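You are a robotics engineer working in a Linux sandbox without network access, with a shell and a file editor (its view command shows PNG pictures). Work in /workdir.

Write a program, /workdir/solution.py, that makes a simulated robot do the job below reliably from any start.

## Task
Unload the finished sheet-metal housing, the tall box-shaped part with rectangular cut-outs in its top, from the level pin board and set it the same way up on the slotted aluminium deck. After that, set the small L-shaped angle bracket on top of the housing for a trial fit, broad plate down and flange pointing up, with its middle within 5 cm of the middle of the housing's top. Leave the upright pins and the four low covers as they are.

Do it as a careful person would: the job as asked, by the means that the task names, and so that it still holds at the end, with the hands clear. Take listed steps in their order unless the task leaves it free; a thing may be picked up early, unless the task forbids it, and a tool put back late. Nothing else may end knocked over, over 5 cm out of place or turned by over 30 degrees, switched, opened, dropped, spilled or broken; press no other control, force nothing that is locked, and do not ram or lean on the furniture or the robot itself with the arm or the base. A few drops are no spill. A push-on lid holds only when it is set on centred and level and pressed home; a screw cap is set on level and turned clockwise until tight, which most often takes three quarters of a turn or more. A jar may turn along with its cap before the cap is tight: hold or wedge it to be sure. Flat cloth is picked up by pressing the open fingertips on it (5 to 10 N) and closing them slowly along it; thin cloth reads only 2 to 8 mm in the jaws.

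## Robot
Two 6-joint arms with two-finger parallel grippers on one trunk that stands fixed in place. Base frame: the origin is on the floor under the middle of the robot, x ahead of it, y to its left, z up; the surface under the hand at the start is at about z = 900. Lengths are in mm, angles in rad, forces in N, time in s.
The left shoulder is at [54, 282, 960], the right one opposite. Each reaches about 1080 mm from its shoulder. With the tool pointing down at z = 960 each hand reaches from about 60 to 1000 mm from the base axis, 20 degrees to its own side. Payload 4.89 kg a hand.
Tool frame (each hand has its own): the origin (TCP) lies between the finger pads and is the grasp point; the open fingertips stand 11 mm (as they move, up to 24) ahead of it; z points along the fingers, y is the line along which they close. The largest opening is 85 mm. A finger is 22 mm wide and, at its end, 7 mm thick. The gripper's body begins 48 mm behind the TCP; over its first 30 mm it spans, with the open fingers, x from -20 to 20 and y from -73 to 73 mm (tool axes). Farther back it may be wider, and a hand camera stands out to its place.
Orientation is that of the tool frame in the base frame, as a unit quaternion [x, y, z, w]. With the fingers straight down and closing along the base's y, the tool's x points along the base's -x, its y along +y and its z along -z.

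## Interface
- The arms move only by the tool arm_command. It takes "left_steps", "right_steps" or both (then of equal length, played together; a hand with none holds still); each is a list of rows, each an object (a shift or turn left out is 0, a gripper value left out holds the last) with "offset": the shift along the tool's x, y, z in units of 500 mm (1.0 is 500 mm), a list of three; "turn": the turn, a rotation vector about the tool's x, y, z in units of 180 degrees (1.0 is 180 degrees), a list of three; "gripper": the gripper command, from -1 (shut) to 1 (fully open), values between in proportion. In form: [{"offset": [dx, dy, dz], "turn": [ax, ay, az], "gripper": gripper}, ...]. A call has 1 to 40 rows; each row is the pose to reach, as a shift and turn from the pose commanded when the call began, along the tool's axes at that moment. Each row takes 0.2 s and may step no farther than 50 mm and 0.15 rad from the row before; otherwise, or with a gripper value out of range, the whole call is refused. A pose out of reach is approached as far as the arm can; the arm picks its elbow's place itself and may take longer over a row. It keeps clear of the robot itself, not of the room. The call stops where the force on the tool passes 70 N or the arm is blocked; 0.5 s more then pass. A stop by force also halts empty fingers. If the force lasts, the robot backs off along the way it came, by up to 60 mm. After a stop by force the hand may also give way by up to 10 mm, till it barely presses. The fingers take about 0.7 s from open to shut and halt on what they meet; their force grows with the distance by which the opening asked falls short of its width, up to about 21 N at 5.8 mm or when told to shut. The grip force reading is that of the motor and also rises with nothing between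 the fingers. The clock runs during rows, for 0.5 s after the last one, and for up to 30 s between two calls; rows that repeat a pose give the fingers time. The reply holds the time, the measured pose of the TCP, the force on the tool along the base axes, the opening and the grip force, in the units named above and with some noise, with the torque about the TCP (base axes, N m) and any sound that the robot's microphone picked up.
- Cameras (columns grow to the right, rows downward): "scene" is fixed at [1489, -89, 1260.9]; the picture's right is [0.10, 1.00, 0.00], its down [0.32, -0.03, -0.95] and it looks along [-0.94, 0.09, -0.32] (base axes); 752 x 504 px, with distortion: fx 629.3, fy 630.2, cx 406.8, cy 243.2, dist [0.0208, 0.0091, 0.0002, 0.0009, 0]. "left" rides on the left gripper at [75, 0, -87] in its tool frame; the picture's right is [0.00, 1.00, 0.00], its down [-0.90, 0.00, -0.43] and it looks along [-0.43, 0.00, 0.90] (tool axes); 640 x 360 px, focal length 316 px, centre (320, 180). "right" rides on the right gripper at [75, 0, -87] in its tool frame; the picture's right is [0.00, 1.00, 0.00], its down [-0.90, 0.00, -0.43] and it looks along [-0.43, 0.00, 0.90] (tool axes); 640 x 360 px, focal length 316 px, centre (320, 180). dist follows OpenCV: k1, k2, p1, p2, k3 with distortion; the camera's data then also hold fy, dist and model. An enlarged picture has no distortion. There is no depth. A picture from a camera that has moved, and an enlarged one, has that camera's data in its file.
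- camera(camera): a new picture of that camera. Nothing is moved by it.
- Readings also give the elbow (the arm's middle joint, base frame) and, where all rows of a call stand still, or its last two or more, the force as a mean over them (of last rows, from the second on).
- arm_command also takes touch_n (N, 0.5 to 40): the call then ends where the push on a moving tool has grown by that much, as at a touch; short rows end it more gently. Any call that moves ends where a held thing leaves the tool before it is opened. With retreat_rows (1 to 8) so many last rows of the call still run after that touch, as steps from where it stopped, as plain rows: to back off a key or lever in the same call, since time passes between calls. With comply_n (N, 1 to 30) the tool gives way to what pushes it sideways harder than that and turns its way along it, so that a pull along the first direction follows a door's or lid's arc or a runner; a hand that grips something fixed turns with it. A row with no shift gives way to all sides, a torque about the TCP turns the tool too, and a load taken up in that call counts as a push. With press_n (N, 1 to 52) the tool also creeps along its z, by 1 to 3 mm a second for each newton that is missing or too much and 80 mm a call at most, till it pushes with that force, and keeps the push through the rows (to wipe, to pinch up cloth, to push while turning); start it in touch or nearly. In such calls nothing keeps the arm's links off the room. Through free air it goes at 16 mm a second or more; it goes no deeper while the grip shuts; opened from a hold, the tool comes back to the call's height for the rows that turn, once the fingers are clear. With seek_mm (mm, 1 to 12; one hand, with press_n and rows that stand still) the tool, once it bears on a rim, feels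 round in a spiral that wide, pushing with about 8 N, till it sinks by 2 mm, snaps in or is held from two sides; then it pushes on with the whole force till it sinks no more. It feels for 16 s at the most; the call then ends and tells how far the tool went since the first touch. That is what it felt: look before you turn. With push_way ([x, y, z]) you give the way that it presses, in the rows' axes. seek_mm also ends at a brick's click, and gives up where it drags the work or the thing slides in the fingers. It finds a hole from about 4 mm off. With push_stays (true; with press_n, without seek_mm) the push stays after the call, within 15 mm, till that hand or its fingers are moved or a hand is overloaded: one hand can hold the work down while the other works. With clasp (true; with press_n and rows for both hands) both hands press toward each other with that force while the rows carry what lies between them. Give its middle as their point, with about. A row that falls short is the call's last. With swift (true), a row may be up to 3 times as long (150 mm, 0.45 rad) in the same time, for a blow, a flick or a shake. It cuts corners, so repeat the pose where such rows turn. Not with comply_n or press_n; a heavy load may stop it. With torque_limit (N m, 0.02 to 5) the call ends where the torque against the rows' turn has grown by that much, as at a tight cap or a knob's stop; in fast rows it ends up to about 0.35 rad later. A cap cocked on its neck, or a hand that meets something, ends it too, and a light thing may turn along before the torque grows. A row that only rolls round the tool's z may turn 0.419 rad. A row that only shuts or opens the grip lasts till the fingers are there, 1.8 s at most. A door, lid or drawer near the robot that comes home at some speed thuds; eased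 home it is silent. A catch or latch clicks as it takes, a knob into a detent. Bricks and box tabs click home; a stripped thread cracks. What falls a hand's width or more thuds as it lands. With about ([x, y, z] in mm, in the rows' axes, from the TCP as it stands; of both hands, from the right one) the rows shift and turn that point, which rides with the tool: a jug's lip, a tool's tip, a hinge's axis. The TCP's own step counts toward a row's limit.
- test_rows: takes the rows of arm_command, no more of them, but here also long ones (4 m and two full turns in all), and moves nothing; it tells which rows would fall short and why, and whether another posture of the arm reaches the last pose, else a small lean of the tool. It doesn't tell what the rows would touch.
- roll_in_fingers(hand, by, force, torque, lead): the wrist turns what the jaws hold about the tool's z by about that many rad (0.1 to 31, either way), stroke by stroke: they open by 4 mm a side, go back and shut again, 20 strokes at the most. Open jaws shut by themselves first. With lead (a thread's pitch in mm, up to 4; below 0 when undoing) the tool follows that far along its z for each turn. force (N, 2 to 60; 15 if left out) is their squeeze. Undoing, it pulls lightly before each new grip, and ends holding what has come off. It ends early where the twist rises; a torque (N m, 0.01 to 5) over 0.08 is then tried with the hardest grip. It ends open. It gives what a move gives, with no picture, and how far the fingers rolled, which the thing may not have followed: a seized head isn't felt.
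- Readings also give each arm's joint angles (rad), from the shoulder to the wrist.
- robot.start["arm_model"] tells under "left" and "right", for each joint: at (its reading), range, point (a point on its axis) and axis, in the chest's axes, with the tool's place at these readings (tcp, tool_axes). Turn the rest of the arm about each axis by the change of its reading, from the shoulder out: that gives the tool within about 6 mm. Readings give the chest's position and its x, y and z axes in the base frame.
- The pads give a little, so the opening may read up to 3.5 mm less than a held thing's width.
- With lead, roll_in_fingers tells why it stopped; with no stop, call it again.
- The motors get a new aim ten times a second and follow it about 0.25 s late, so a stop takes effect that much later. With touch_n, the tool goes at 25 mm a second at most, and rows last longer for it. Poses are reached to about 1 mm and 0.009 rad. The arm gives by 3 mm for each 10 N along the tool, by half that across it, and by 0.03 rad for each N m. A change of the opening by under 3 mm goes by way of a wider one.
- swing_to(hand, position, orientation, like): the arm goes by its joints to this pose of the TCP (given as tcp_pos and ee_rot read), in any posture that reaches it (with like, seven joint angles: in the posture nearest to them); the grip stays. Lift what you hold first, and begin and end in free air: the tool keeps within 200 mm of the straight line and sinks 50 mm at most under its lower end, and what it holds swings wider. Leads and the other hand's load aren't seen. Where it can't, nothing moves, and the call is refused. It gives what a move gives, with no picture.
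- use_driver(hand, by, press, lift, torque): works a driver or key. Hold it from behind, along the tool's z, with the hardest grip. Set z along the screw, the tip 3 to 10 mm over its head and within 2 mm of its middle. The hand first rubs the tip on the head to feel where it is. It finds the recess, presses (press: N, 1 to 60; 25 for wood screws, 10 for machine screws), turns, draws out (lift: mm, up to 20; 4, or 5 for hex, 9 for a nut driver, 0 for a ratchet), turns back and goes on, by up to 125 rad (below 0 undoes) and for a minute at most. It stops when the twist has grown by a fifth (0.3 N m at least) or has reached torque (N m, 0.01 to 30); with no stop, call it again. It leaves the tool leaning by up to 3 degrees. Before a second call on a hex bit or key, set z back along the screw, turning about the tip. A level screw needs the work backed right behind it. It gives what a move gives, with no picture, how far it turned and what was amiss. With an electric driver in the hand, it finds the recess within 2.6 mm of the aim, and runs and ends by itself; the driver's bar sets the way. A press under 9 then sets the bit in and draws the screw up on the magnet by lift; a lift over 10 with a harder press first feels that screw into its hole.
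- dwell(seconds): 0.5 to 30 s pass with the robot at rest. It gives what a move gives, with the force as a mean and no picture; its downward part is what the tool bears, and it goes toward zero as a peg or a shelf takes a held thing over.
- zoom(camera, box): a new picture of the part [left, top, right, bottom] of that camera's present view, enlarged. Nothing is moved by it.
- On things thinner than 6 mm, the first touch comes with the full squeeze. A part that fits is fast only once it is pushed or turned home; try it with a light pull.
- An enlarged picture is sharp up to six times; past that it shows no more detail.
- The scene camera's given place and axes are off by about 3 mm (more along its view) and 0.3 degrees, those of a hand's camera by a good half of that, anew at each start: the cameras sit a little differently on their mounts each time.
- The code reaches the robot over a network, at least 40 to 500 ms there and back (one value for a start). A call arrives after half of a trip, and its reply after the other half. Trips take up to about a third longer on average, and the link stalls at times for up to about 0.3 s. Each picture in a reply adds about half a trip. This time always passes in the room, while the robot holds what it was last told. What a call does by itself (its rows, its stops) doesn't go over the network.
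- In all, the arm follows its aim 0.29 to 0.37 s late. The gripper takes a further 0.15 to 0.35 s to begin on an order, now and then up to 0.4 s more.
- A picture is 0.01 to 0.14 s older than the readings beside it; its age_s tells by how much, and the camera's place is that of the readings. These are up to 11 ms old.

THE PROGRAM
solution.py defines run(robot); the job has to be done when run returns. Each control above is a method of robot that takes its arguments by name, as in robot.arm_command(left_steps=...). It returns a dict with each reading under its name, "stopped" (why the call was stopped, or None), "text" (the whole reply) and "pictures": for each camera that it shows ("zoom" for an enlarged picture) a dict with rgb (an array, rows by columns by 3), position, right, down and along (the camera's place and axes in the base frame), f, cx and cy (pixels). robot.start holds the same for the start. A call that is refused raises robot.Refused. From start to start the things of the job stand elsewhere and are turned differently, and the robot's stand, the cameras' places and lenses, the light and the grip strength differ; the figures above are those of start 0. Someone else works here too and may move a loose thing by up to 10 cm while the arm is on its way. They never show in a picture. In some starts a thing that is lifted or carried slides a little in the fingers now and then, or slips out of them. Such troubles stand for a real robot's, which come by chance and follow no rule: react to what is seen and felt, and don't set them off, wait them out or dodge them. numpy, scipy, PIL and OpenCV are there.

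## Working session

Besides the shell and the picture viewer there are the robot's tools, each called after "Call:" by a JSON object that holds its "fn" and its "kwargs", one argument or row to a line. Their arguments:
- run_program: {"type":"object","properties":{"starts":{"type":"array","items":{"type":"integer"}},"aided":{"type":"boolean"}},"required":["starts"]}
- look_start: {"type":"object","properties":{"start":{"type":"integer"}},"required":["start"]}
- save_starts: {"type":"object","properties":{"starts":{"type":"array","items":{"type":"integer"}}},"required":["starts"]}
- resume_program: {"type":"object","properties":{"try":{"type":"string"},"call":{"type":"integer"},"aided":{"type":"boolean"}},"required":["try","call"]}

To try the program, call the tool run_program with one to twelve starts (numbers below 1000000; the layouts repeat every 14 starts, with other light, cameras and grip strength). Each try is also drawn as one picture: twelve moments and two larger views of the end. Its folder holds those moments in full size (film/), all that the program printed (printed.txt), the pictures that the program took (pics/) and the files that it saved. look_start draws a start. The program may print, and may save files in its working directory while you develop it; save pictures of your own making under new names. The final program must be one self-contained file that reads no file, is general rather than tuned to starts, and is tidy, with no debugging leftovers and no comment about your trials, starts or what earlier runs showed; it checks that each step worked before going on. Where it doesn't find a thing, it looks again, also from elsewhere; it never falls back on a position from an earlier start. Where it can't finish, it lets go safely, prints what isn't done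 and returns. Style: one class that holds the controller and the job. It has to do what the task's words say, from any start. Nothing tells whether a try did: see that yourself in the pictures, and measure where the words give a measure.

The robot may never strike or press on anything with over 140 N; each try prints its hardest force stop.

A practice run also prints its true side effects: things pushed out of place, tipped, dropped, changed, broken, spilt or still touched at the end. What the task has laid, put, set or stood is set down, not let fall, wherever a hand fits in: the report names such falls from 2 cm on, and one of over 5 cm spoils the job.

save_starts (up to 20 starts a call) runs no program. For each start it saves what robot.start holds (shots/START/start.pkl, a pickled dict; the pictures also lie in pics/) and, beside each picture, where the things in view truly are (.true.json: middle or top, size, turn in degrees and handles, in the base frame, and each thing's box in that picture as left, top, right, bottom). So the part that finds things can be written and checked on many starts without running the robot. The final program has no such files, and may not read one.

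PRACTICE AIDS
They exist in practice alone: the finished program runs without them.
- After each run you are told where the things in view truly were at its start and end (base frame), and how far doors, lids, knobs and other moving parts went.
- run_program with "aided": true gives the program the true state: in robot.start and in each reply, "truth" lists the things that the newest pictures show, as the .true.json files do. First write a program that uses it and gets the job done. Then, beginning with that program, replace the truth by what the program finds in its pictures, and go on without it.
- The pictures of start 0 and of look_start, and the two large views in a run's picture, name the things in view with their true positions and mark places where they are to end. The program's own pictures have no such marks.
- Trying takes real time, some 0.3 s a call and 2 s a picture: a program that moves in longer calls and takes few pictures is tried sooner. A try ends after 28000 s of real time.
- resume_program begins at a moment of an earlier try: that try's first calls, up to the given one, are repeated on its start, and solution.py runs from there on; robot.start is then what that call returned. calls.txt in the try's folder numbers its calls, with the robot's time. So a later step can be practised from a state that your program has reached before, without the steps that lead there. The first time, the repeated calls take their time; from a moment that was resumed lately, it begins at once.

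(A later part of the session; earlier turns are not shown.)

View /workdir/dev/h0.png

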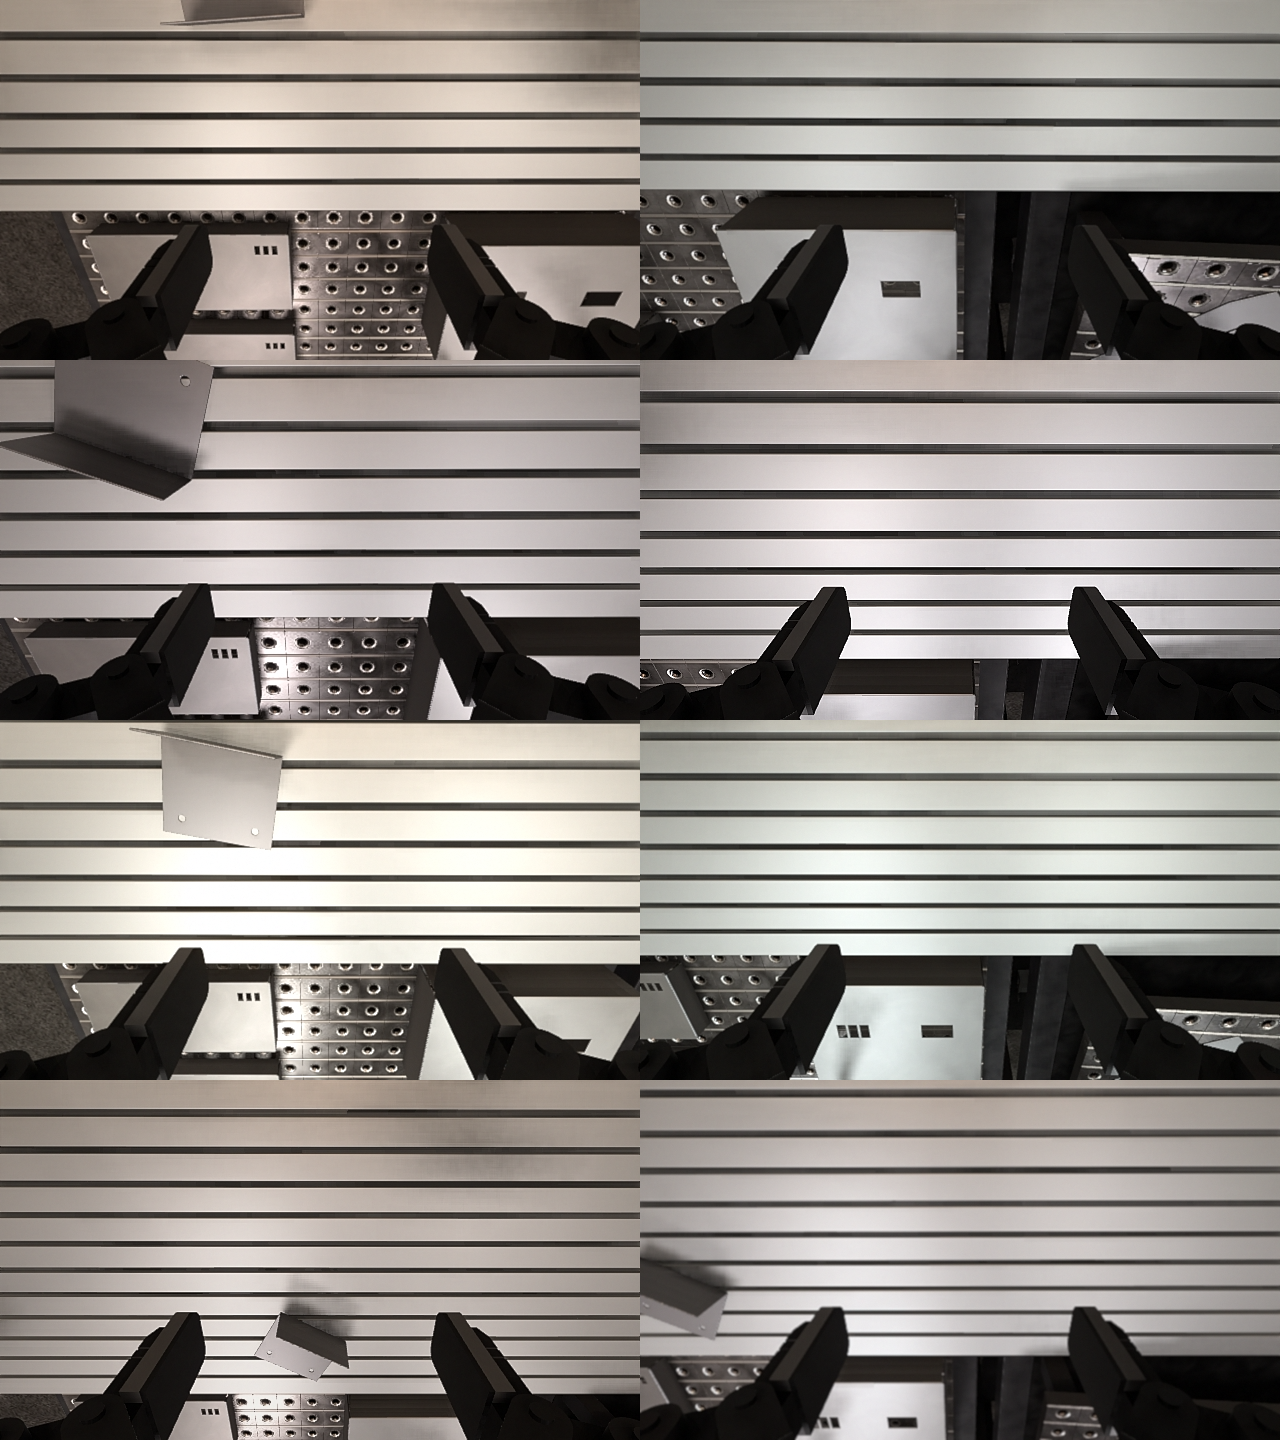

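```bash
cd /workdir; cat > dev/base.py <<'EOF'
import numpy as np, pickle
from scipy.spatial.transform import Rotation as Rot
DOWN = np.array([[-1.,0,0],[0,1,0],[0,0,-1]])
def rz(a): return Rot.from_rotvec([0,0,a]).as_matrix()
def ry(a): return Rot.from_rotvec([0,a,0]).as_matrix()
def rx(a): return Rot.from_rotvec([a,0,0]).as_matrix()
class B:
    def __init__(s, robot):
        s.r=robot; s.last=robot.start; s.n=0; s.log=[]
    def pose(s,h):
        return np.array(s.last[h+'_tcp_pos']), Rot.from_quat(s.last[h+'_ee_rot']).as_matrix()
    def rows(s,h,p,R,n,grip=None):
        p0,R0=s.pose(h)
        d=R0.T@(np.array(p,float)-p0); rv=Rot.from_matrix(R0.T@R).as_rotvec()
        out=[]
        for i in range(1,n+1):
            row={'offset':list(d*i/n/500),'turn':list(rv*i/n/np.pi)}
            if grip is not None: row['gripper']=grip
            out.append(row)
        return out
    def move(s,step=40,grip=None,**kw):
        tg={h:kw.pop(h) for h in ('left','right') if h in kw}
        n=1
        for h,(p,R) in tg.items():
            p0,R0=s.pose(h)
            n=max(n,int(np.ceil(np.linalg.norm(np.array(p)-p0)/step)),int(np.ceil(Rot.from_matrix(R0.T@R).magnitude()/0.13)))
        n=min(n,40)
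        s.last=s.r.arm_command(**{h+'_steps':s.rows(h,p,R,n,grip) for h,(p,R) in tg.items()},**kw)
        s.show()
        return s.last
    def show(s):
        l=s.last
        print('t',l['time_s'],'stopped',l['stopped'])
        for h in ('left','right'):
            print('  ',h,l[h+'_tcp_pos'],l[h+'_ee_rot'],'F',l[h+'_force'],'M',l[h+'_moment'],'gap',l[h+'_finger_gap'],l[h+'_finger_force'],'q',l[h+'_joint angles'])
    def pic(s,c):
        r=s.r.camera(camera=c); s.log.append((c,r['pictures'][c],r.get('truth')))
        return r
    def save(s):
        pickle.dump(s.log,open('log.pkl','wb'))
EOF
cat > dev/e1.py <<'EOF'
def run(robot):
    b=B(robot)
    T={t['name']:t for t in (robot.start['truth']['things'] if isinstance(robot.start['truth'],dict) else robot.start['truth'])}
    print(robot.start['truth'])
    c=np.array(T['bent metal housing']['centre'])
    r=b.move(left=([c[0]-110,c[1]+170,1300],DOWN),right=([c[0]-110,c[1]-200,1300],DOWN))
    print(r['text']); print(r.keys(), r['pictures'].keys())
    b.pic('left'); b.pic('right')
    b.move(right=([500,-350,1250],DOWN),left=([c[0]-110,c[1],1250],DOWN))
    b.pic('left')
    b.move(left=([c[0]-60,c[1],1080],DOWN))
    b.pic('left')
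    b.move(left=([c[0]-100,c[1]+260,1200],DOWN))
    b.pic('left')
    b.move(left=([c[0]-80,c[1]+250,1100],DOWN))
    b.pic('left')
    b.save()
EOF
cat dev/base.py dev/e1.py > solution.py
```

```text
(no output)
```

Call:
{"fn": "run_program", "kwargs": {
  "starts": [0],
  "aided": true
}}

```text
start 0: the program ran to its end; ended at 9 s after 11 calls; force stops 0; side effects: none; picture: runs/002_start0/film.png
truly, at the start (base frame, mm): bent metal housing middle [889.0, 13.0, 867.0], turned 90.0 degrees; slotted aluminium deck top [460.0, 130.0, 900.0], turned 90.0 degrees; bent angle bracket middle [351.0, -201.0, 930.0], turned -128.0 degrees
truly, at the end (base frame, mm): bent metal housing middle [889.0, 13.0, 867.0], turned 90.0 degrees; slotted aluminium deck top [460.0, 130.0, 900.0], turned 90.0 degrees; bent angle bracket middle [351.0, -201.0, 930.0], turned -128.0 degrees; locating pin middle [1052.0, 336.0, 1067.0], turned 90.0 degrees; locating pin middle [1027.0, 149.0, 964.0], turned 90.0 degrees; clipped blank middle [992.0, 426.0, 941.0], turned 136.0 degrees; clipped blank flange middle [896.0, 519.0, 958.0], turned to -0.0 degrees (shut -100.0, open 100.0); locating pin middle [1000.0, 538.0, 1088.0], turned 90.0 degrees; locating pin middle [1027.0, -105.0, 964.0], turned 90.0 degrees
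truly, parts that move: clipped blank flange turns from -100 (shut) to 100 (open) degrees: -0 at the start, -0 to -0 on the way, -0 at the end
04, -0.01]
right_finger_gap: 85.3
right_finger_force: 0.1
right_joint angles: [0.129, 0.81, 0.0, 0.019, 0.834, 1.571, 0.127]
right_elbow: [363.4, -374.3, 1251.1]
right hand out of reach, approached as far as the arm can: row 7 (row 7: joint 3 at its end (1 is at the shoulder); short by 15.0 mm and 0.0 rad)
left joints allow a turn about the tool's z of: [3.142, -2.793]
right joints allow a turn about the tool's z of: [2.793, -3.142]
chest position: [-0.1, 0.0, 959.9]
chest axes: [[1.0, 0.0, 0.0003], [0.0, 1.0, 0.0], [-0.0003, 0.0, 1.0]]
dict_keys(['stopped', 'text', 'time_s', 'left_tcp_pos', 'left_ee_rot', 'left_force', 'left_moment', 'left_finger_gap', 'left_finger_force', 'left_joint angles', 'left_elbow', 'left hand out of reach, approached as far as the arm can', 'right_tcp_pos', 'right_ee_rot', 'right_force', 'right_moment', 'right_finger_gap', 'right_finger_force', 'right_joint angles', 'right_elbow', 'right hand out of reach, approached as far as the arm can', "left joints allow a turn about the tool's z of", "right joints allow a turn about the tool's z of", 'chest position', 'chest axes', 'truth', 'pictures']) dict_keys([])
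t 3.9 stopped None
   left [732.0, 188.8, 1277.1] [0.0, 1.0, -0.001, 0.005] F [0.2, -0.2, -0.1] M [0.0, 0.01, -0.01] gap 85.4 0.0 q [0.141, 0.773, 0.0, 0.093, 0.876, 1.571, 0.141]
   right [705.3, -216.6, 1272.7] [0.0, 1.0, 0.0, 0.0] F [1.3, -0.2, 0.8] M [-0.01, -0.02, 0.04] gap 85.3 0.1 q [0.105, 0.548, 0.0, 0.511, 1.059, 1.571, 0.106]
t 5.8 stopped None
   left [786.4, 86.5, 1160.3] [0.0, 1.0, 0.0, 0.003] F [-0.7, -0.1, -0.2] M [0.01, 0.02, -0.01] gap 85.4 0.0 q [0.262, 0.97, 0.0, 0.059, 1.035, 1.573, 0.262]
   right [705.0, -217.1, 1272.9] [0.0, 1.0, 0.0, 0.0] F [0.4, -0.6, -0.2] M [0.02, 0.0, 0.01] gap 85.3 0.1 q [0.105, 0.546, 0.0, 0.513, 1.059, 1.571, 0.105]
t 7.6 stopped None
   left [790.3, 272.0, 1200.5] [0.001, 1.0, -0.004, 0.002] F [0.7, 0.4, 0.1] M [-0.02, -0.01, 0.01] gap 85.4 0.1 q [0.017, 0.695, 0.0, 0.469, 1.168, 1.564, 0.016]
   right [705.3, -216.6, 1273.0] [0.0, 1.0, 0.0, 0.0] F [-0.2, -0.7, 0.6] M [0.02, 0.01, 0.05] gap 85.3 0.2 q [0.106, 0.548, 0.0, 0.511, 1.059, 1.571, 0.106]
t 9.2 stopped None
   left [807.8, 264.5, 1099.7] [0.001, 1.0, 0.003, -0.001] F [0.1, -0.1, -0.1] M [0.0, 0.01, -0.02] gap 85.4 0.0 q [0.03, 0.668, 0.0, 0.78, 1.445, 1.576, 0.03]
   right [705.3, -216.7, 1272.8] [0.0, 1.0, 0.0, 0.0] F [-0.3, 0.5, 0.2] M [0.02, 0.01, 0.01] gap 85.3 0.0 q [0.105, 0.548, 0.0, 0.511, 1.059, 1.571, 0.106]
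```

```bash
cd /workdir; ls runs/002_start0 runs/002_start0/pics; cat runs/002_start0/calls.txt; head -c 3500 runs/002_start0/printed.txt; python3 -c "
import cv2,numpy as np,glob
fs=sorted(glob.glob('runs/002_start0/pics/*.png'))
print(fs)
ims=[cv2.imread(f) for f in fs if 'scene' not in f and '000_' not in f]
if len(ims)%2: ims.append(ims[-1]*0)
cv2.imwrite('dev/v.png',np.vstack([np.hstack(ims[k:k+2]) for k in range(0,len(ims),2)]))
"
```

```text
runs/002_start0:
calls.txt
film
film.png
log.pkl
pics
printed.txt
solution.py

runs/002_start0/pics:
000_left.json
000_left.png
000_right.json
000_right.png
000_scene.json
000_scene.png
002_left.json
002_left.png
003_right.json
003_right.png
005_left.json
005_left.png
008_left.json
008_left.png
010_left.json
010_left.png
012_left.json
012_left.png
1 2.4 s arm_command
2 2.5 s camera
3 2.6 s camera
4 3.9 s arm_command
5 4.0 s camera
6 5.8 s arm_command
7 5.9 s camera
8 7.6 s arm_command
9 7.7 s camera
10 9.2 s arm_command
11 9.3 s camera
[{'name': 'bent metal housing', 'centre': [889.0, 13.0, 867.0], 'size': [300.0, 248.0, 85.0], 'yaw': 90.0, 'tilt': 0, 'foot_top_z': [825.0, 910.0]}, {'name': 'slotted aluminium deck', 'top': [460.0, 130.0, 900.0], 'size': [1640.0, 440.0], 'yaw': 90.0}, {'name': 'bent angle bracket', 'centre': [351.0, -201.0, 930.0], 'size': [100.0, 120.0, 60.0], 'yaw': -128.0, 'tilt': 0, 'foot_top_z': [900.0, 960.0]}]
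t 2.4 stopped None
   left [730.7, 200.0, 1280.4] [0.0, 1.0, 0.0, 0.001] F [-0.4, 0.7, -0.1] M [0.02, 0.02, -0.03] gap 85.4 0.1 q [0.126, 0.798, 0.0, 0.031, 0.831, 1.571, 0.126]
   right [734.7, -197.8, 1276.3] [0.0, 1.0, 0.001, 0.003] F [0.0, 0.4, -1.3] M [-0.05, -0.04, -0.01] gap 85.3 0.1 q [0.129, 0.81, 0.0, 0.019, 0.834, 1.571, 0.127]
time_s: 2.4
left_tcp_pos: [730.7, 200.0, 1280.4]
left_ee_rot: [0.0, 1.0, 0.0, 0.001]
left_force: [-0.4, 0.7, -0.1]
left_moment: [0.02, 0.02, -0.03]
left_finger_gap: 85.4
left_finger_force: 0.1
left_joint angles: [0.126, 0.798, 0.0, 0.031, 0.831, 1.571, 0.126]
left_elbow: [359.8, 374.5, 1258.3]
left hand out of reach, approached as far as the arm can: row 7 (row 7: joint 3 at its end (1 is at the shoulder); short by 19.0 mm and 0.0 rad)
right_tcp_pos: [734.7, -197.8, 1276.3]
right_ee_rot: [0.0, 1.0, 0.001, 0.003]
right_force: [0.0, 0.4, -1.3]
right_moment: [-0.05, -0.04, -0.01]
right_finger_gap: 85.3
right_finger_force: 0.1
right_joint angles: [0.129, 0.81, 0.0, 0.019, 0.834, 1.571, 0.127]
right_elbow: [363.4, -374.3, 1251.1]
right hand out of reach, approached as far as the arm can: row 7 (row 7: joint 3 at its end (1 is at the shoulder); short by 15.0 mm and 0.0 rad)
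left joints allow a turn about the tool's z of: [3.142, -2.793]
right joints allow a turn about the tool's z of: [2.793, -3.142]
chest position: [-0.1, 0.0, 959.9]
chest axes: [[1.0, 0.0, 0.0003], [0.0, 1.0, 0.0], [-0.0003, 0.0, 1.0]]
dict_keys(['stopped', 'text', 'time_s', 'left_tcp_pos', 'left_ee_rot', 'left_force', 'left_moment', 'left_finger_gap', 'left_finger_force', 'left_joint angles', 'left_elbow', 'left hand out of reach, approached as far as the arm can', 'right_tcp_pos', 'right_ee_rot', 'right_force', 'right_moment', 'right_finger_gap', 'right_finger_force', 'right_joint angles', 'right_elbow', 'right hand out of reach, approached as far as the arm can', "left joints allow a turn about the tool's z of", "right joints allow a turn about the tool's z of", 'chest position', 'chest axes', 'truth', 'pictures']) dict_keys([])
t 3.9 stopped None
   left [732.0, 188.8, 1277.1] [0.0, 1.0, -0.001, 0.005] F [0.2, -0.2, -0.1] M [0.0, 0.01, -0.01] gap 85.4 0.0 q [0.141, 0.773, 0.0, 0.093, 0.876, 1.571, 0.141]
   right [705.3, -216.6, 1272.7] [0.0, 1.0, 0.0, 0.0] F [1.3, -0.2, 0.8] M [-0.01, -0.02, 0.04] gap 85.3 0.1 q [0.105, 0.548, 0.0, 0.511, 1.059, 1.571, 0.106]
t 5.8 stopped None
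   left [786.4, 86.5, 1160.3] [0.0, 1.0, 0.0, 0.003] F [-0.7, -0.1, -0.2] M [0.01, 0.02, -0.01] gap 85.4 0.0 q [0.262, 0.97, 0.0, 0.059, 1.035, 1.573, 0.262]
   right [705.0, -217.1, 1272.9] [0.0, 1.0, 0.0, 0.0] F [0.4, -0.6, -0.2] M [0.02, 0.0, 0.01] gap 85.3 0.1 q [0.105, 0.546, 0.0, 0.513, 1.059, 1.571, 0.105]
t 7.6 stopped None
   left [790.3, 272.0, 1200.5] [0.001, 1.0, -0.004, 0.002] F [0.7, 0.4, 0.1] M [-0.02, -0.01, 0.01] gap 85.4 0.1 q [0.017, 0.695, 0.0, 0.469, 1.168, 1.564, 0.016]
   right [705.3, -216.6, 1273.0] [0.0, 1.0, 0.0, 0.0] F [-0.2, -0.7, 0.6] M [0.02, 0.01, 0.05] gap 85.3 0.2 q [0.106, 0.548, 0.0, 0.511, 1.059, 1.571, 0.106]
t 9.2 stopped Non['runs/002_start0/pics/000_left.png', 'runs/002_start0/pics/000_right.png', 'runs/002_start0/pics/000_scene.png', 'runs/002_start0/pics/002_left.png', 'runs/002_start0/pics/003_right.png', 'runs/002_start0/pics/005_left.png', 'runs/002_start0/pics/008_left.png', 'runs/002_start0/pics/010_left.png', 'runs/002_start0/pics/012_left.png']
```

View /workdir/dev/v.png

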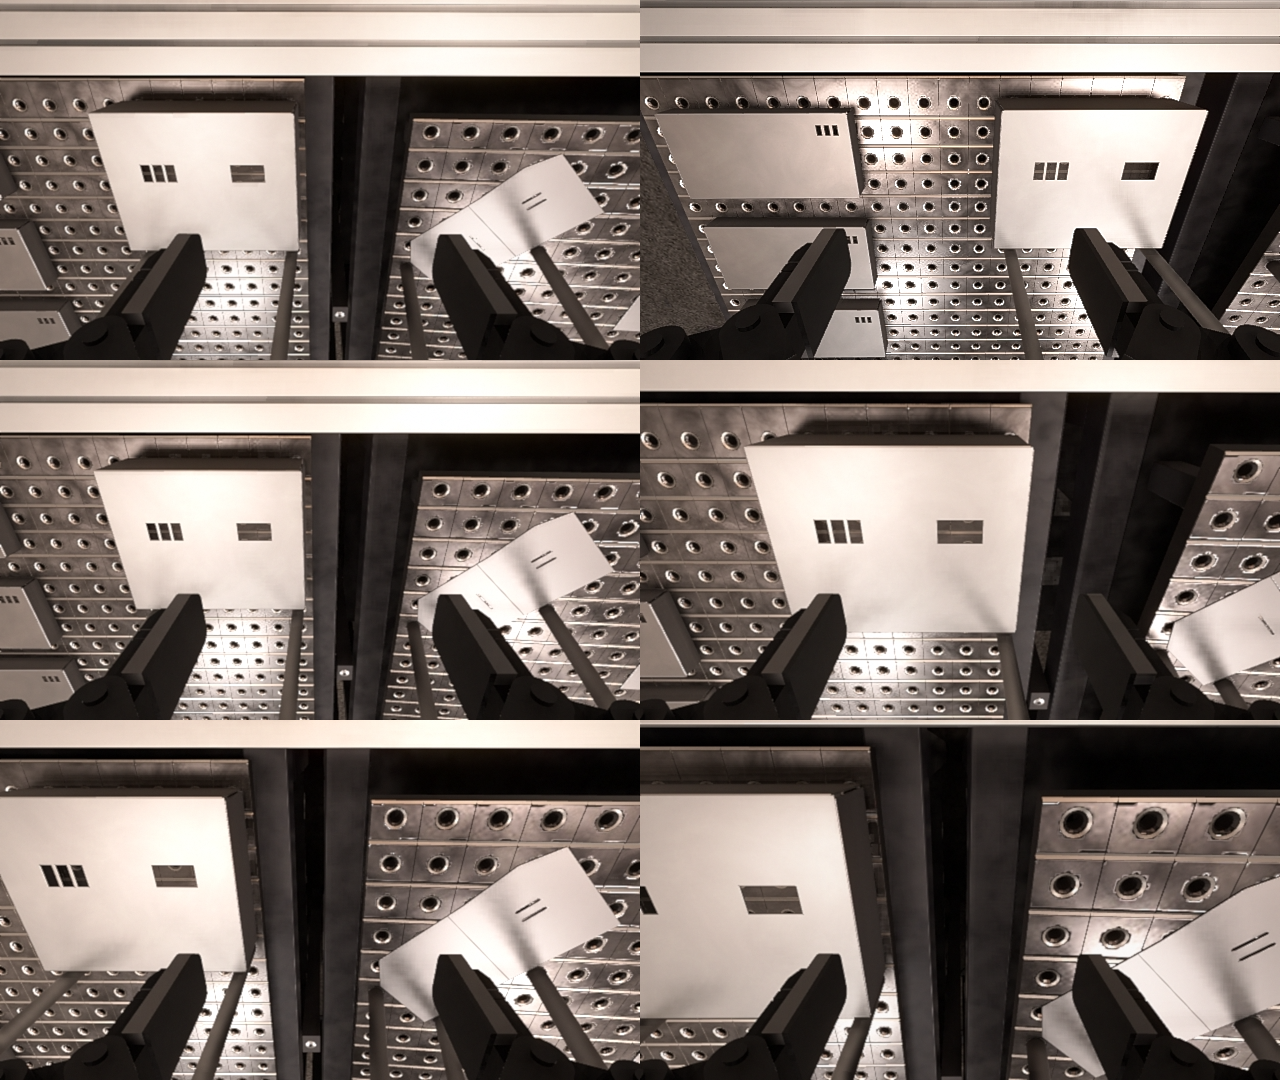

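View /workdir/runs/002_start0/film.png

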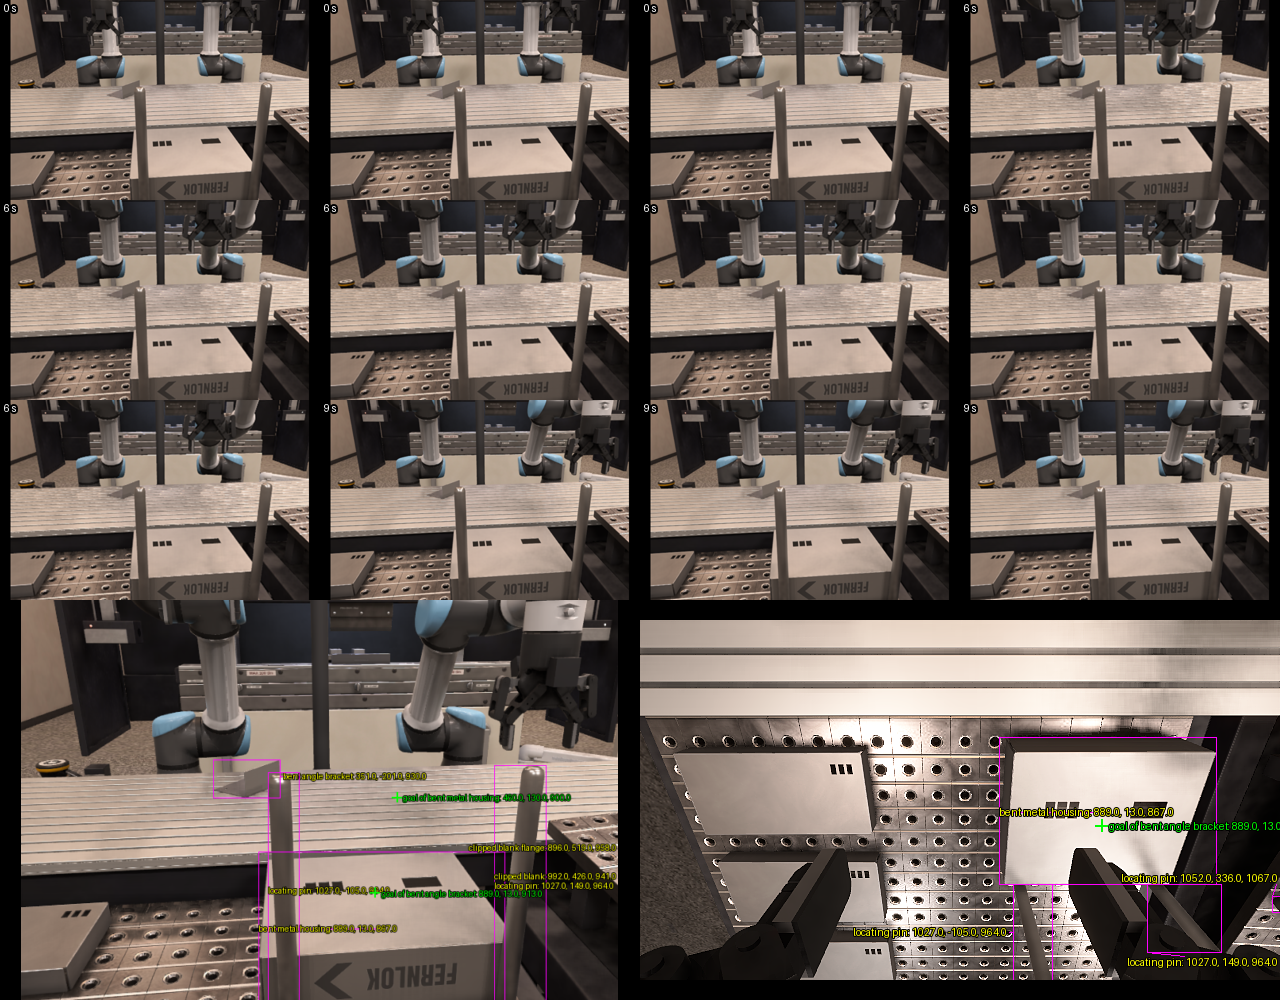

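```bash
cd /workdir; cat > dev/vis.py <<'EOF'
import numpy as np, cv2, pickle, json
def proj(p,P):
    P=np.asarray(P,float)-np.asarray(p['position'])
    z=P@np.asarray(p['along']); x=P@np.asarray(p['right'])/z; y=P@np.asarray(p['down'])/z
    d=p.get('dist')
    if d is not None:
        k1,k2,p1,p2,k3=d; r2=x*x+y*y; k=1+k1*r2+k2*r2**2+k3*r2**3
        x,y=x*k+2*p1*x*y+p2*(r2+2*x*x), y*k+p1*(r2+2*y*y)+2*p2*x*y
    return np.stack([p['f']*x+p['cx'],p.get('fy',p['f'])*y+p['cy']],-1)
def rect(p,z,x0,x1,y0,y1,s=1):
    X,Y=np.meshgrid(np.arange(x0,x1,1/s),np.arange(y0,y1,1/s),indexing='ij')
    uv=proj(p,np.stack([X,Y,np.full_like(X,z)],-1)).astype(np.float32)
    return cv2.remap(np.ascontiguousarray(p['rgb'][...,::-1]),uv[...,0],uv[...,1],cv2.INTER_CUBIC)
def grid(im,x0,y0,s,step=50):
    im=im.copy()
    for x in range(int(np.ceil(x0/step))*step,int(x0+im.shape[0]/s),step):
        r=int((x-x0)*s); cv2.line(im,(0,r),(12,r),(0,255,0),1); cv2.putText(im,str(x),(14,r+4),0,.4,(0,200,0))
    for y in range(int(np.ceil(y0/step))*step,int(y0+im.shape[1]/s),step):
        r=int((y-y0)*s); cv2.line(im,(r,0),(r,12),(0,255,0),1); cv2.putText(im,str(y),(r-10,24),0,.4,(0,200,0))
    return im
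def load(f):
    p=json.load(open(f[:-4]+'.json')); p['rgb']=cv2.imread(f)[...,::-1].copy()
    for k in ('position','right','down','along'): p[k]=np.array(p[k])
    return p
EOF
cat > dev/kin.py <<'EOF'
import numpy as np,pickle
from scipy.spatial.transform import Rotation as Rot
M=pickle.load(open('/workdir/shots/0/start.pkl','rb'))['arm_model']
def fk(h,q,pts=False):
    m=M[h]; R=np.eye(3); t=np.zeros(3); P=[];A=[]
    for a,pt,ax,qq in zip(m['at'],m['point'],m['axis'],q):
        pt=np.array(pt);ax=np.array(ax)
        P.append(R@pt+t+[0,0,960]);A.append(R@ax)
        if not ax.any(): continue
        r=Rot.from_rotvec(ax/np.linalg.norm(ax)*(qq-a)).as_matrix()
        t=R@(pt-r@pt)+t; R=R@r
    p=R@np.array(m['tcp'])+t+[0,0,960]; T=R@np.array(m['tool_axes']).T
    return (p,T,np.array(P),np.array(A)) if pts else (p,T)
def ik(h,p,R,q=None):
    m=M[h]; q=np.array(m['at'] if q is None else q,float); lo,hi=np.array(m['range']).T
    for i in range(150):
        p0,T,P,A=fk(h,q,True)
        e=np.r_[p-p0,300*Rot.from_matrix(R@T.T).as_rotvec()]
        if np.linalg.norm(e)<.2: break
        J=np.vstack([np.cross(A,p0-P).T,300*A.T])
        dq=J.T@np.linalg.solve(J@J.T+100*np.eye(6),e)
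        dq*=min(1,.3/np.abs(dq).max())
        q=np.clip(q+dq,lo,hi)
    return q,np.linalg.norm(e)
EOF
python3 -c "
import sys; sys.path.insert(0,'dev')
from vis import *
p=load('runs/002_start0/pics/008_left.png')
a=grid(rect(p,910,730,1050,-170,200,3),730,-170,3,25)
cv2.imwrite('dev/v.png',a)
from kin import *
from base import *
print(fk('left',[0.262, 0.97, 0.0, 0.059, 1.035, 1.573, 0.262]))
print(fk('right',[0.105, 0.546, 0.0, 0.513, 1.059, 1.571, 0.105]))
for c in ([839,13],[939,13],[939,113]):
  for h,s in (('left',1),('right',-1)):
    for dy in (75,110,160):
      print(c,h,dy,[ (z,round(ik(h,np.array([c[0],c[1]+s*dy,z]),DOWN)[1]),round(ik(h,np.array([c[0],c[1]+s*dy,z]),ry(-.4)@DOWN)[1])) for z in (870,930,1000)])
"
```

```text
(array([ 786.42449972,   86.96357593, 1160.98599021]), array([[-9.99979261e-01, -7.87765340e-06,  6.44112797e-03],
       [-4.96006322e-06,  9.99999903e-01,  4.51425983e-04],
       [-6.44113083e-03,  4.51384604e-04, -9.99979164e-01]]))
(array([ 704.82204196, -217.3645054 , 1273.15609058]), array([[-9.99999987e-01, -1.93589021e-08, -1.58957534e-04],
       [-6.39888291e-10,  9.99999998e-01, -1.17761098e-04],
       [ 1.58957534e-04, -1.17761097e-04, -9.99999985e-01]]))
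[839, 13] left 75 [(870, 0, 0), (930, 0, 0), (1000, 0, 0)]
[839, 13] left 110 [(870, 0, 0), (930, 0, 0), (1000, 0, 0)]
[839, 13] left 160 [(870, 0, 0), (930, 0, 0), (1000, 0, 0)]
[839, 13] right 75 [(870, 0, 0), (930, 0, 0), (1000, 0, 0)]
[839, 13] right 110 [(870, 0, 0), (930, 0, 0), (1000, 0, 0)]
[839, 13] right 160 [(870, 0, 0), (930, 0, 0), (1000, 0, 0)]
[939, 13] left 75 [(870, 222, 0), (930, 313, 0), (1000, 934, 0)]
[939, 13] left 110 [(870, 182, 0), (930, 239, 0), (1000, 932, 0)]
[939, 13] left 160 [(870, 9, 0), (930, 145, 0), (1000, 291, 0)]
[939, 13] right 75 [(870, 282, 0), (930, 385, 0), (1000, 935, 0)]
[939, 13] right 110 [(870, 176, 0), (930, 293, 0), (1000, 933, 0)]
[939, 13] right 160 [(870, 93, 0), (930, 172, 0), (1000, 354, 0)]
[939, 113] left 75 [(870, 0, 0), (930, 111, 0), (1000, 264, 0)]
[939, 113] left 110 [(870, 0, 0), (930, 28, 0), (1000, 208, 0)]
[939, 113] left 160 [(870, 0, 0), (930, 0, 0), (1000, 141, 0)]
[939, 113] right 75 [(870, 891, 0), (930, 914, 56), (1000, 942, 220)]
[939, 113] right 110 [(870, 887, 0), (930, 911, 0), (1000, 940, 49)]
[939, 113] right 160 [(870, 316, 0), (930, 906, 0), (1000, 936, 0)]
```

View /workdir/dev/v.png

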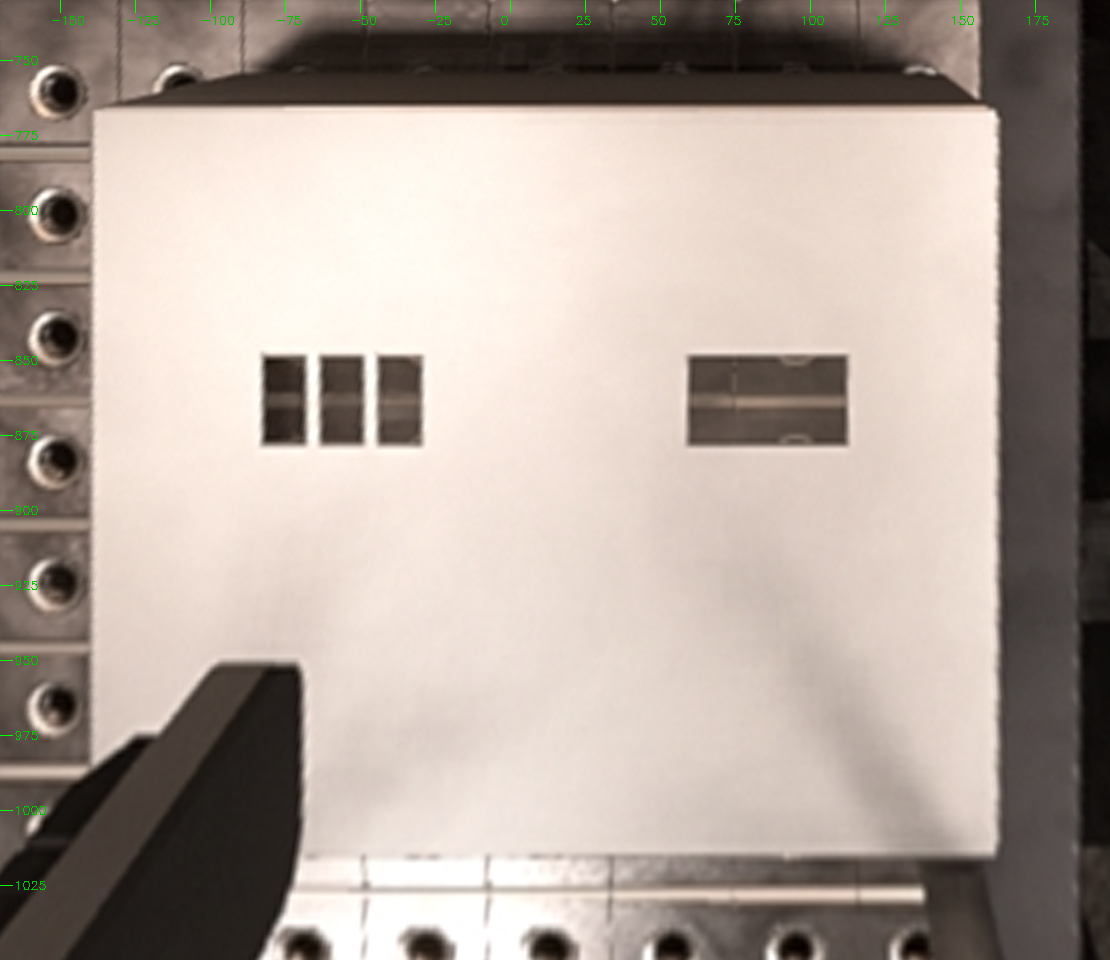

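```bash
cd /workdir; cat >> dev/vis.py <<'EOF'
def ray(p,u,v):
    x=(u-p['cx'])/p['f']; y=(v-p['cy'])/p.get('fy',p['f'])
    if p.get('dist') is not None:
        x,y=cv2.undistortPoints(np.array([[[x,y]]],float),np.eye(3),np.array(p['dist'],float))[0,0]
    d=p['along']+x*p['right']+y*p['down']; return d/np.linalg.norm(d)
def tri(obs):
    A=np.zeros((3,3));b=np.zeros(3)
    for p,u,v in obs:
        d=ray(p,u,v); M=np.eye(3)-np.outer(d,d); A+=M; b+=M@p['position']
    return np.linalg.solve(A,b)
EOF
python3 -c "
import sys; sys.path.insert(0,'dev')
from vis import *
np.set_printoptions(precision=2,suppress=True)
L=lambda n: load('runs/002_start0/pics/'+n+'.png')
print('tilted corner',tri([(L('010_left'),372,80),(L('012_left'),402,77),(L('000_scene'),665,278),(L('002_left'),414,119),(L('008_left'),583,91)]))
print('blank corner',tri([(L('010_left'),381,240),(L('012_left'),403,297),(L('002_left'),412,242),(L('008_left'),529,278)]))
print('cover corner',tri([(L('003_right'),209,112),(L('000_scene'),108,381)]))
from kin import *
from base import *
def cl(s,al,le): return ry(-le)@rx(-s*al)@rz(s*np.pi/2)@DOWN
print(cl(1,.785,0))
for al,le in ((.5,0),(.5,.3),(.785,0),(.785,.2),(.785,.35),(1.0,0),(1.0,.3)):
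  print('al',al,'le',le)
  for c in ([939,13,975],[939,113,975],[939,113,880],[410,130,950],[410,330,950],[510,330,950]):
    out=[]
    for h,s in (('left',1),('right',-1)):
      q=None; p=np.array([c[0],c[1]+s*165,c[2]])
      for f in np.linspace(0,1,6):
        q,e=ik(h,np.array([550,s*250,1100])*(1-f)+p*f,ry(-le*f)@rx(-s*al*f)@rz(s*np.pi/2*f)@DOWN,q)
      out.append((q[[0,1,3,4,5,6]],round(e)))
    print('  ',c,out)
import cv2
a=cv2.imread('shots/13/pics/000_scene.png')[0:170,180:520]; b=cv2.imread('shots/3/pics/000_scene.png')[0:230,230:500]
a=cv2.resize(a,None,fx=3,fy=3,interpolation=cv2.INTER_CUBIC);b=cv2.resize(b,None,fx=3,fy=3,interpolation=cv2.INTER_CUBIC)
o=np.zeros((1200,1020,3),np.uint8); o[:510]=a; o[510:,:810]=b
cv2.imwrite('dev/v.png',(255*(o/255)**.6).astype(np.uint8))
"
```

```text
tilted corner [761.88 322.14 957.42]
blank corner [981.43 351.36 940.05]
cover corner [ 782.95 -379.42  858.07]
[[-0.   -1.    0.  ]
 [-0.71  0.   -0.71]
 [ 0.71 -0.   -0.71]]
al 0.5 le 0
   [939, 13, 975] [(array([-0.01,  1.16,  0.25,  1.41,  1.07,  1.56]), 0), (array([0.02, 1.2 , 0.18, 1.39, 1.07, 1.59]), 0)]
   [939, 113, 975] [(array([-0.12,  1.1 ,  0.36,  1.39,  1.08,  1.43]), 0), (array([0.13, 1.44, 0.03, 1.23, 1.07, 1.73]), 123)]
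   [939, 113, 880] [(array([-0.12,  1.11,  0.59,  1.63,  1.08,  1.43]), 0), (array([0.13, 1.34, 0.16, 1.57, 1.08, 1.72]), 0)]
   [410, 130, 950] [(array([-0.37, -0.29,  2.35,  1.87,  1.11,  1.16]), 0), (array([0.35, 0.03, 2.2 , 2.42, 1.1 , 1.96]), 0)]
   [410, 330, 950] [(array([-0.84, -0.15,  2.2 ,  1.66,  1.25,  0.66]), 0), (array([0.7 , 0.37, 1.81, 2.52, 1.19, 2.33]), 0)]
   [510, 330, 950] [(array([-0.68,  0.08,  2.  ,  1.74,  1.19,  0.83]), 0), (array([0.6 , 0.5 , 1.61, 2.41, 1.16, 2.23]), 0)]
al 0.5 le 0.3
   [939, 13, 975] [(array([-0.01,  0.9 ,  0.86,  2.06,  1.07,  1.56]), 0), (array([0.02, 0.92, 0.83, 2.06, 1.08, 1.59]), 0)]
   [939, 113, 975] [(array([-0.13,  0.87,  0.91,  2.  ,  1.04,  1.42]), 0), (array([0.14, 1.01, 0.67, 2.05, 1.12, 1.72]), 0)]
   [939, 113, 880] [(array([-0.13,  0.95,  1.01,  2.18,  1.04,  1.42]), 0), (array([0.14, 1.08, 0.78, 2.23, 1.12, 1.72]), 0)]
   [410, 130, 950] [(array([-0.45, -0.46,  2.54,  2.11,  0.99,  1.05]), 0), (array([0.41, 0.01, 2.35, 2.83, 1.23, 1.98]), 0)]
   [410, 330, 950] [(array([-0.99, -0.3 ,  2.36,  1.76,  1.07,  0.43]), 0), (array([0.78, 0.37, 1.92, 2.84, 1.41, 2.32]), 0)]
   [510, 330, 950] [(array([-0.77, -0.04,  2.19,  1.97,  1.02,  0.67]), 0), (array([0.66, 0.47, 1.74, 2.75, 1.35, 2.21]), 0)]
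al 0.785 le 0
   [939, 13, 975] [(array([-0.07,  1.11,  0.46,  1.49,  0.79,  1.47]), 0), (array([-0.04,  1.12,  0.44,  1.52,  0.79,  1.51]), 0)]
   [939, 113, 975] [(array([-0.19,  1.1 ,  0.44,  1.36,  0.8 ,  1.31]), 0), (array([0.07, 1.23, 0.24, 1.55, 0.79, 1.67]), 0)]
   [939, 113, 880] [(array([-0.19,  1.13,  0.62,  1.57,  0.8 ,  1.31]), 0), (array([0.07, 1.24, 0.46, 1.78, 0.79, 1.67]), 0)]
   [410, 130, 950] [(array([-0.52, -0.23,  2.36,  1.67,  0.91,  0.89]), 0), (array([0.22, 0.05, 2.33, 2.59, 0.81, 1.87]), 0)]
   [410, 330, 950] [(array([-0.93, -0.02,  2.13,  1.43,  1.14,  0.48]), 0), (array([0.62, 0.4 , 1.97, 2.89, 0.96, 2.36]), 0)]
   [510, 330, 950] [(array([-0.76,  0.18,  1.93,  1.5 ,  1.04,  0.64]), 0), (array([0.52, 0.51, 1.76, 2.74, 0.91, 2.25]), 0)]
al 0.785 le 0.2
   [939, 13, 975] [(array([-0.08,  0.98,  0.77,  1.87,  0.77,  1.47]), 0), (array([-0.04,  0.99,  0.75,  1.9 ,  0.78,  1.51]), 0)]
   [939, 113, 975] [(array([-0.19,  0.96,  0.77,  1.73,  0.77,  1.3 ]), 0), (array([0.07, 1.07, 0.63, 1.97, 0.8 , 1.67]), 0)]
   [939, 113, 880] [(array([-0.19,  1.03,  0.88,  1.91,  0.77,  1.3 ]), 0), (array([0.07, 1.14, 0.73, 2.14, 0.8 , 1.67]), 0)]
   [410, 130, 950] [(array([-0.58, -0.32,  2.46,  1.76,  0.84,  0.77]), 0), (array([0.24, 0.05, 2.42, 2.88, 0.86, 1.88]), 0)]
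   [410, 330, 950] [(array([-1.  , -0.09,  2.21,  1.48,  1.05,  0.31]), 0), (array([0.66, 0.4 , 2.02, 3.09, 1.08, 2.32]), 0)]
   [510, 330, 950] [(array([-0.82,  0.12,  2.03,  1.6 ,  0.94,  0.49]), 0), (array([0.55, 0.51, 1.83, 2.95, 1.01, 2.22]), 0)]
al 0.785 le 0.35
   [939, 13, 975] [(array([-0.08,  0.92,  0.92,  2.12,  0.76,  1.47]), 0), (array([-0.05,  0.94,  0.91,  2.15,  0.77,  1.51]), 0)]
   [939, 113, 975] [(array([-0.2 ,  0.9 ,  0.94,  1.98,  0.74,  1.29]), 0), (array([0.08, 1.01, 0.79, 2.22, 0.81, 1.67]), 0)]
   [939, 113, 880] [(array([-0.2 ,  0.99,  1.02,  2.15,  0.74,  1.29]), 0), (array([0.08, 1.1 , 0.86, 2.38, 0.81, 1.67]), 0)]
   [410, 130, 950] [(array([-0.63, -0.39,  2.53,  1.82,  0.78,  0.66]), 0), (array([0.25, 0.08, 2.47, 3.11, 0.9 , 1.88]), 0)]
   [410, 330, 950] [(array([-1.06, -0.13,  2.26,  1.49,  0.98,  0.16]), 0), (array([0.69, 0.42, 2.05, 3.23, 1.17, 2.28]), 0)]
   [510, 330, 950] [(array([-0.86,  0.08,  2.1 ,  1.67,  0.87,  0.38]), 0), (array([0.58, 0.52, 1.87, 3.11, 1.09, 2.19]), 0)]
al 1.0 le 0
   [939, 13, 975] [(array([-0.11,  1.11,  0.54,  1.47,  0.58,  1.37]), 0), (array([-0.08,  1.11,  0.54,  1.53,  0.58,  1.42]), 0)]
   [939, 113, 975] [(array([-0.22,  1.13,  0.45,  1.25,  0.61,  1.17]), 0), (array([0.03, 1.18, 0.45, 1.68, 0.57, 1.63]), 0)]
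   [939, 113, 880] [(array([-0.22,  1.18,  0.6 ,  1.44,  0.61,  1.17]), 0), (array([0.03, 1.25, 0.56, 1.86, 0.57, 1.63]), 0)]
   [410, 130, 950] [(array([-0.6 , -0.13,  2.34,  1.49,  0.81,  0.66]), 0), (array([0.13, 0.11, 2.42, 2.73, 0.58, 1.81]), 0)]
   [410, 330, 950] [(array([-0.98,  0.1 ,  2.07,  1.26,  1.08,  0.35]), 0), (array([0.57, 0.48, 2.04, 3.22, 0.78, 2.44]), 0)]
   [510, 330, 950] [(array([-0.81,  0.28,  1.87,  1.3 ,  0.95,  0.47]), 0), (array([0.47, 0.58, 1.84, 3.03, 0.72, 2.33]), 0)]
al 1.0 le 0.3
   [939, 13, 975] [(array([-0.11,  0.98,  0.86,  1.97,  0.55,  1.36]), 0), (array([-0.08,  1.  ,  0.85,  2.02,  0.55,  1.42]), 0)]
   [939, 113, 975] [(array([-0.23,  0.97,  0.84,  1.73,  0.54,  1.13]), 0), (array([0.04, 1.07, 0.76, 2.18, 0.58, 1.63]), 0)]
   [939, 113, 880] [(array([-0.23,  1.06,  0.91,  1.9 ,  0.54,  1.13]), 0), (array([0.04, 1.17, 0.8 , 2.33, 0.58, 1.63]), 0)]
   [410, 130, 950] [(array([-0.68, -0.24,  2.46,  1.56,  0.71,  0.42]), 0), (array([0.15, 0.17, 2.51, 3.18, 0.63, 1.81]), 0)]
   [410, 330, 950] [(array([-1.06,  0.04,  2.16,  1.3 ,  0.99,  0.06]), 0), (array([0.61, 0.5 , 2.09, 3.46, 0.93, 2.32]), 0)]
   [510, 330, 950] [(array([-0.87,  0.21,  1.98,  1.38,  0.84,  0.21]), 0), (array([0.51, 0.59, 1.89, 3.3 , 0.85, 2.23]), 0)]
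```

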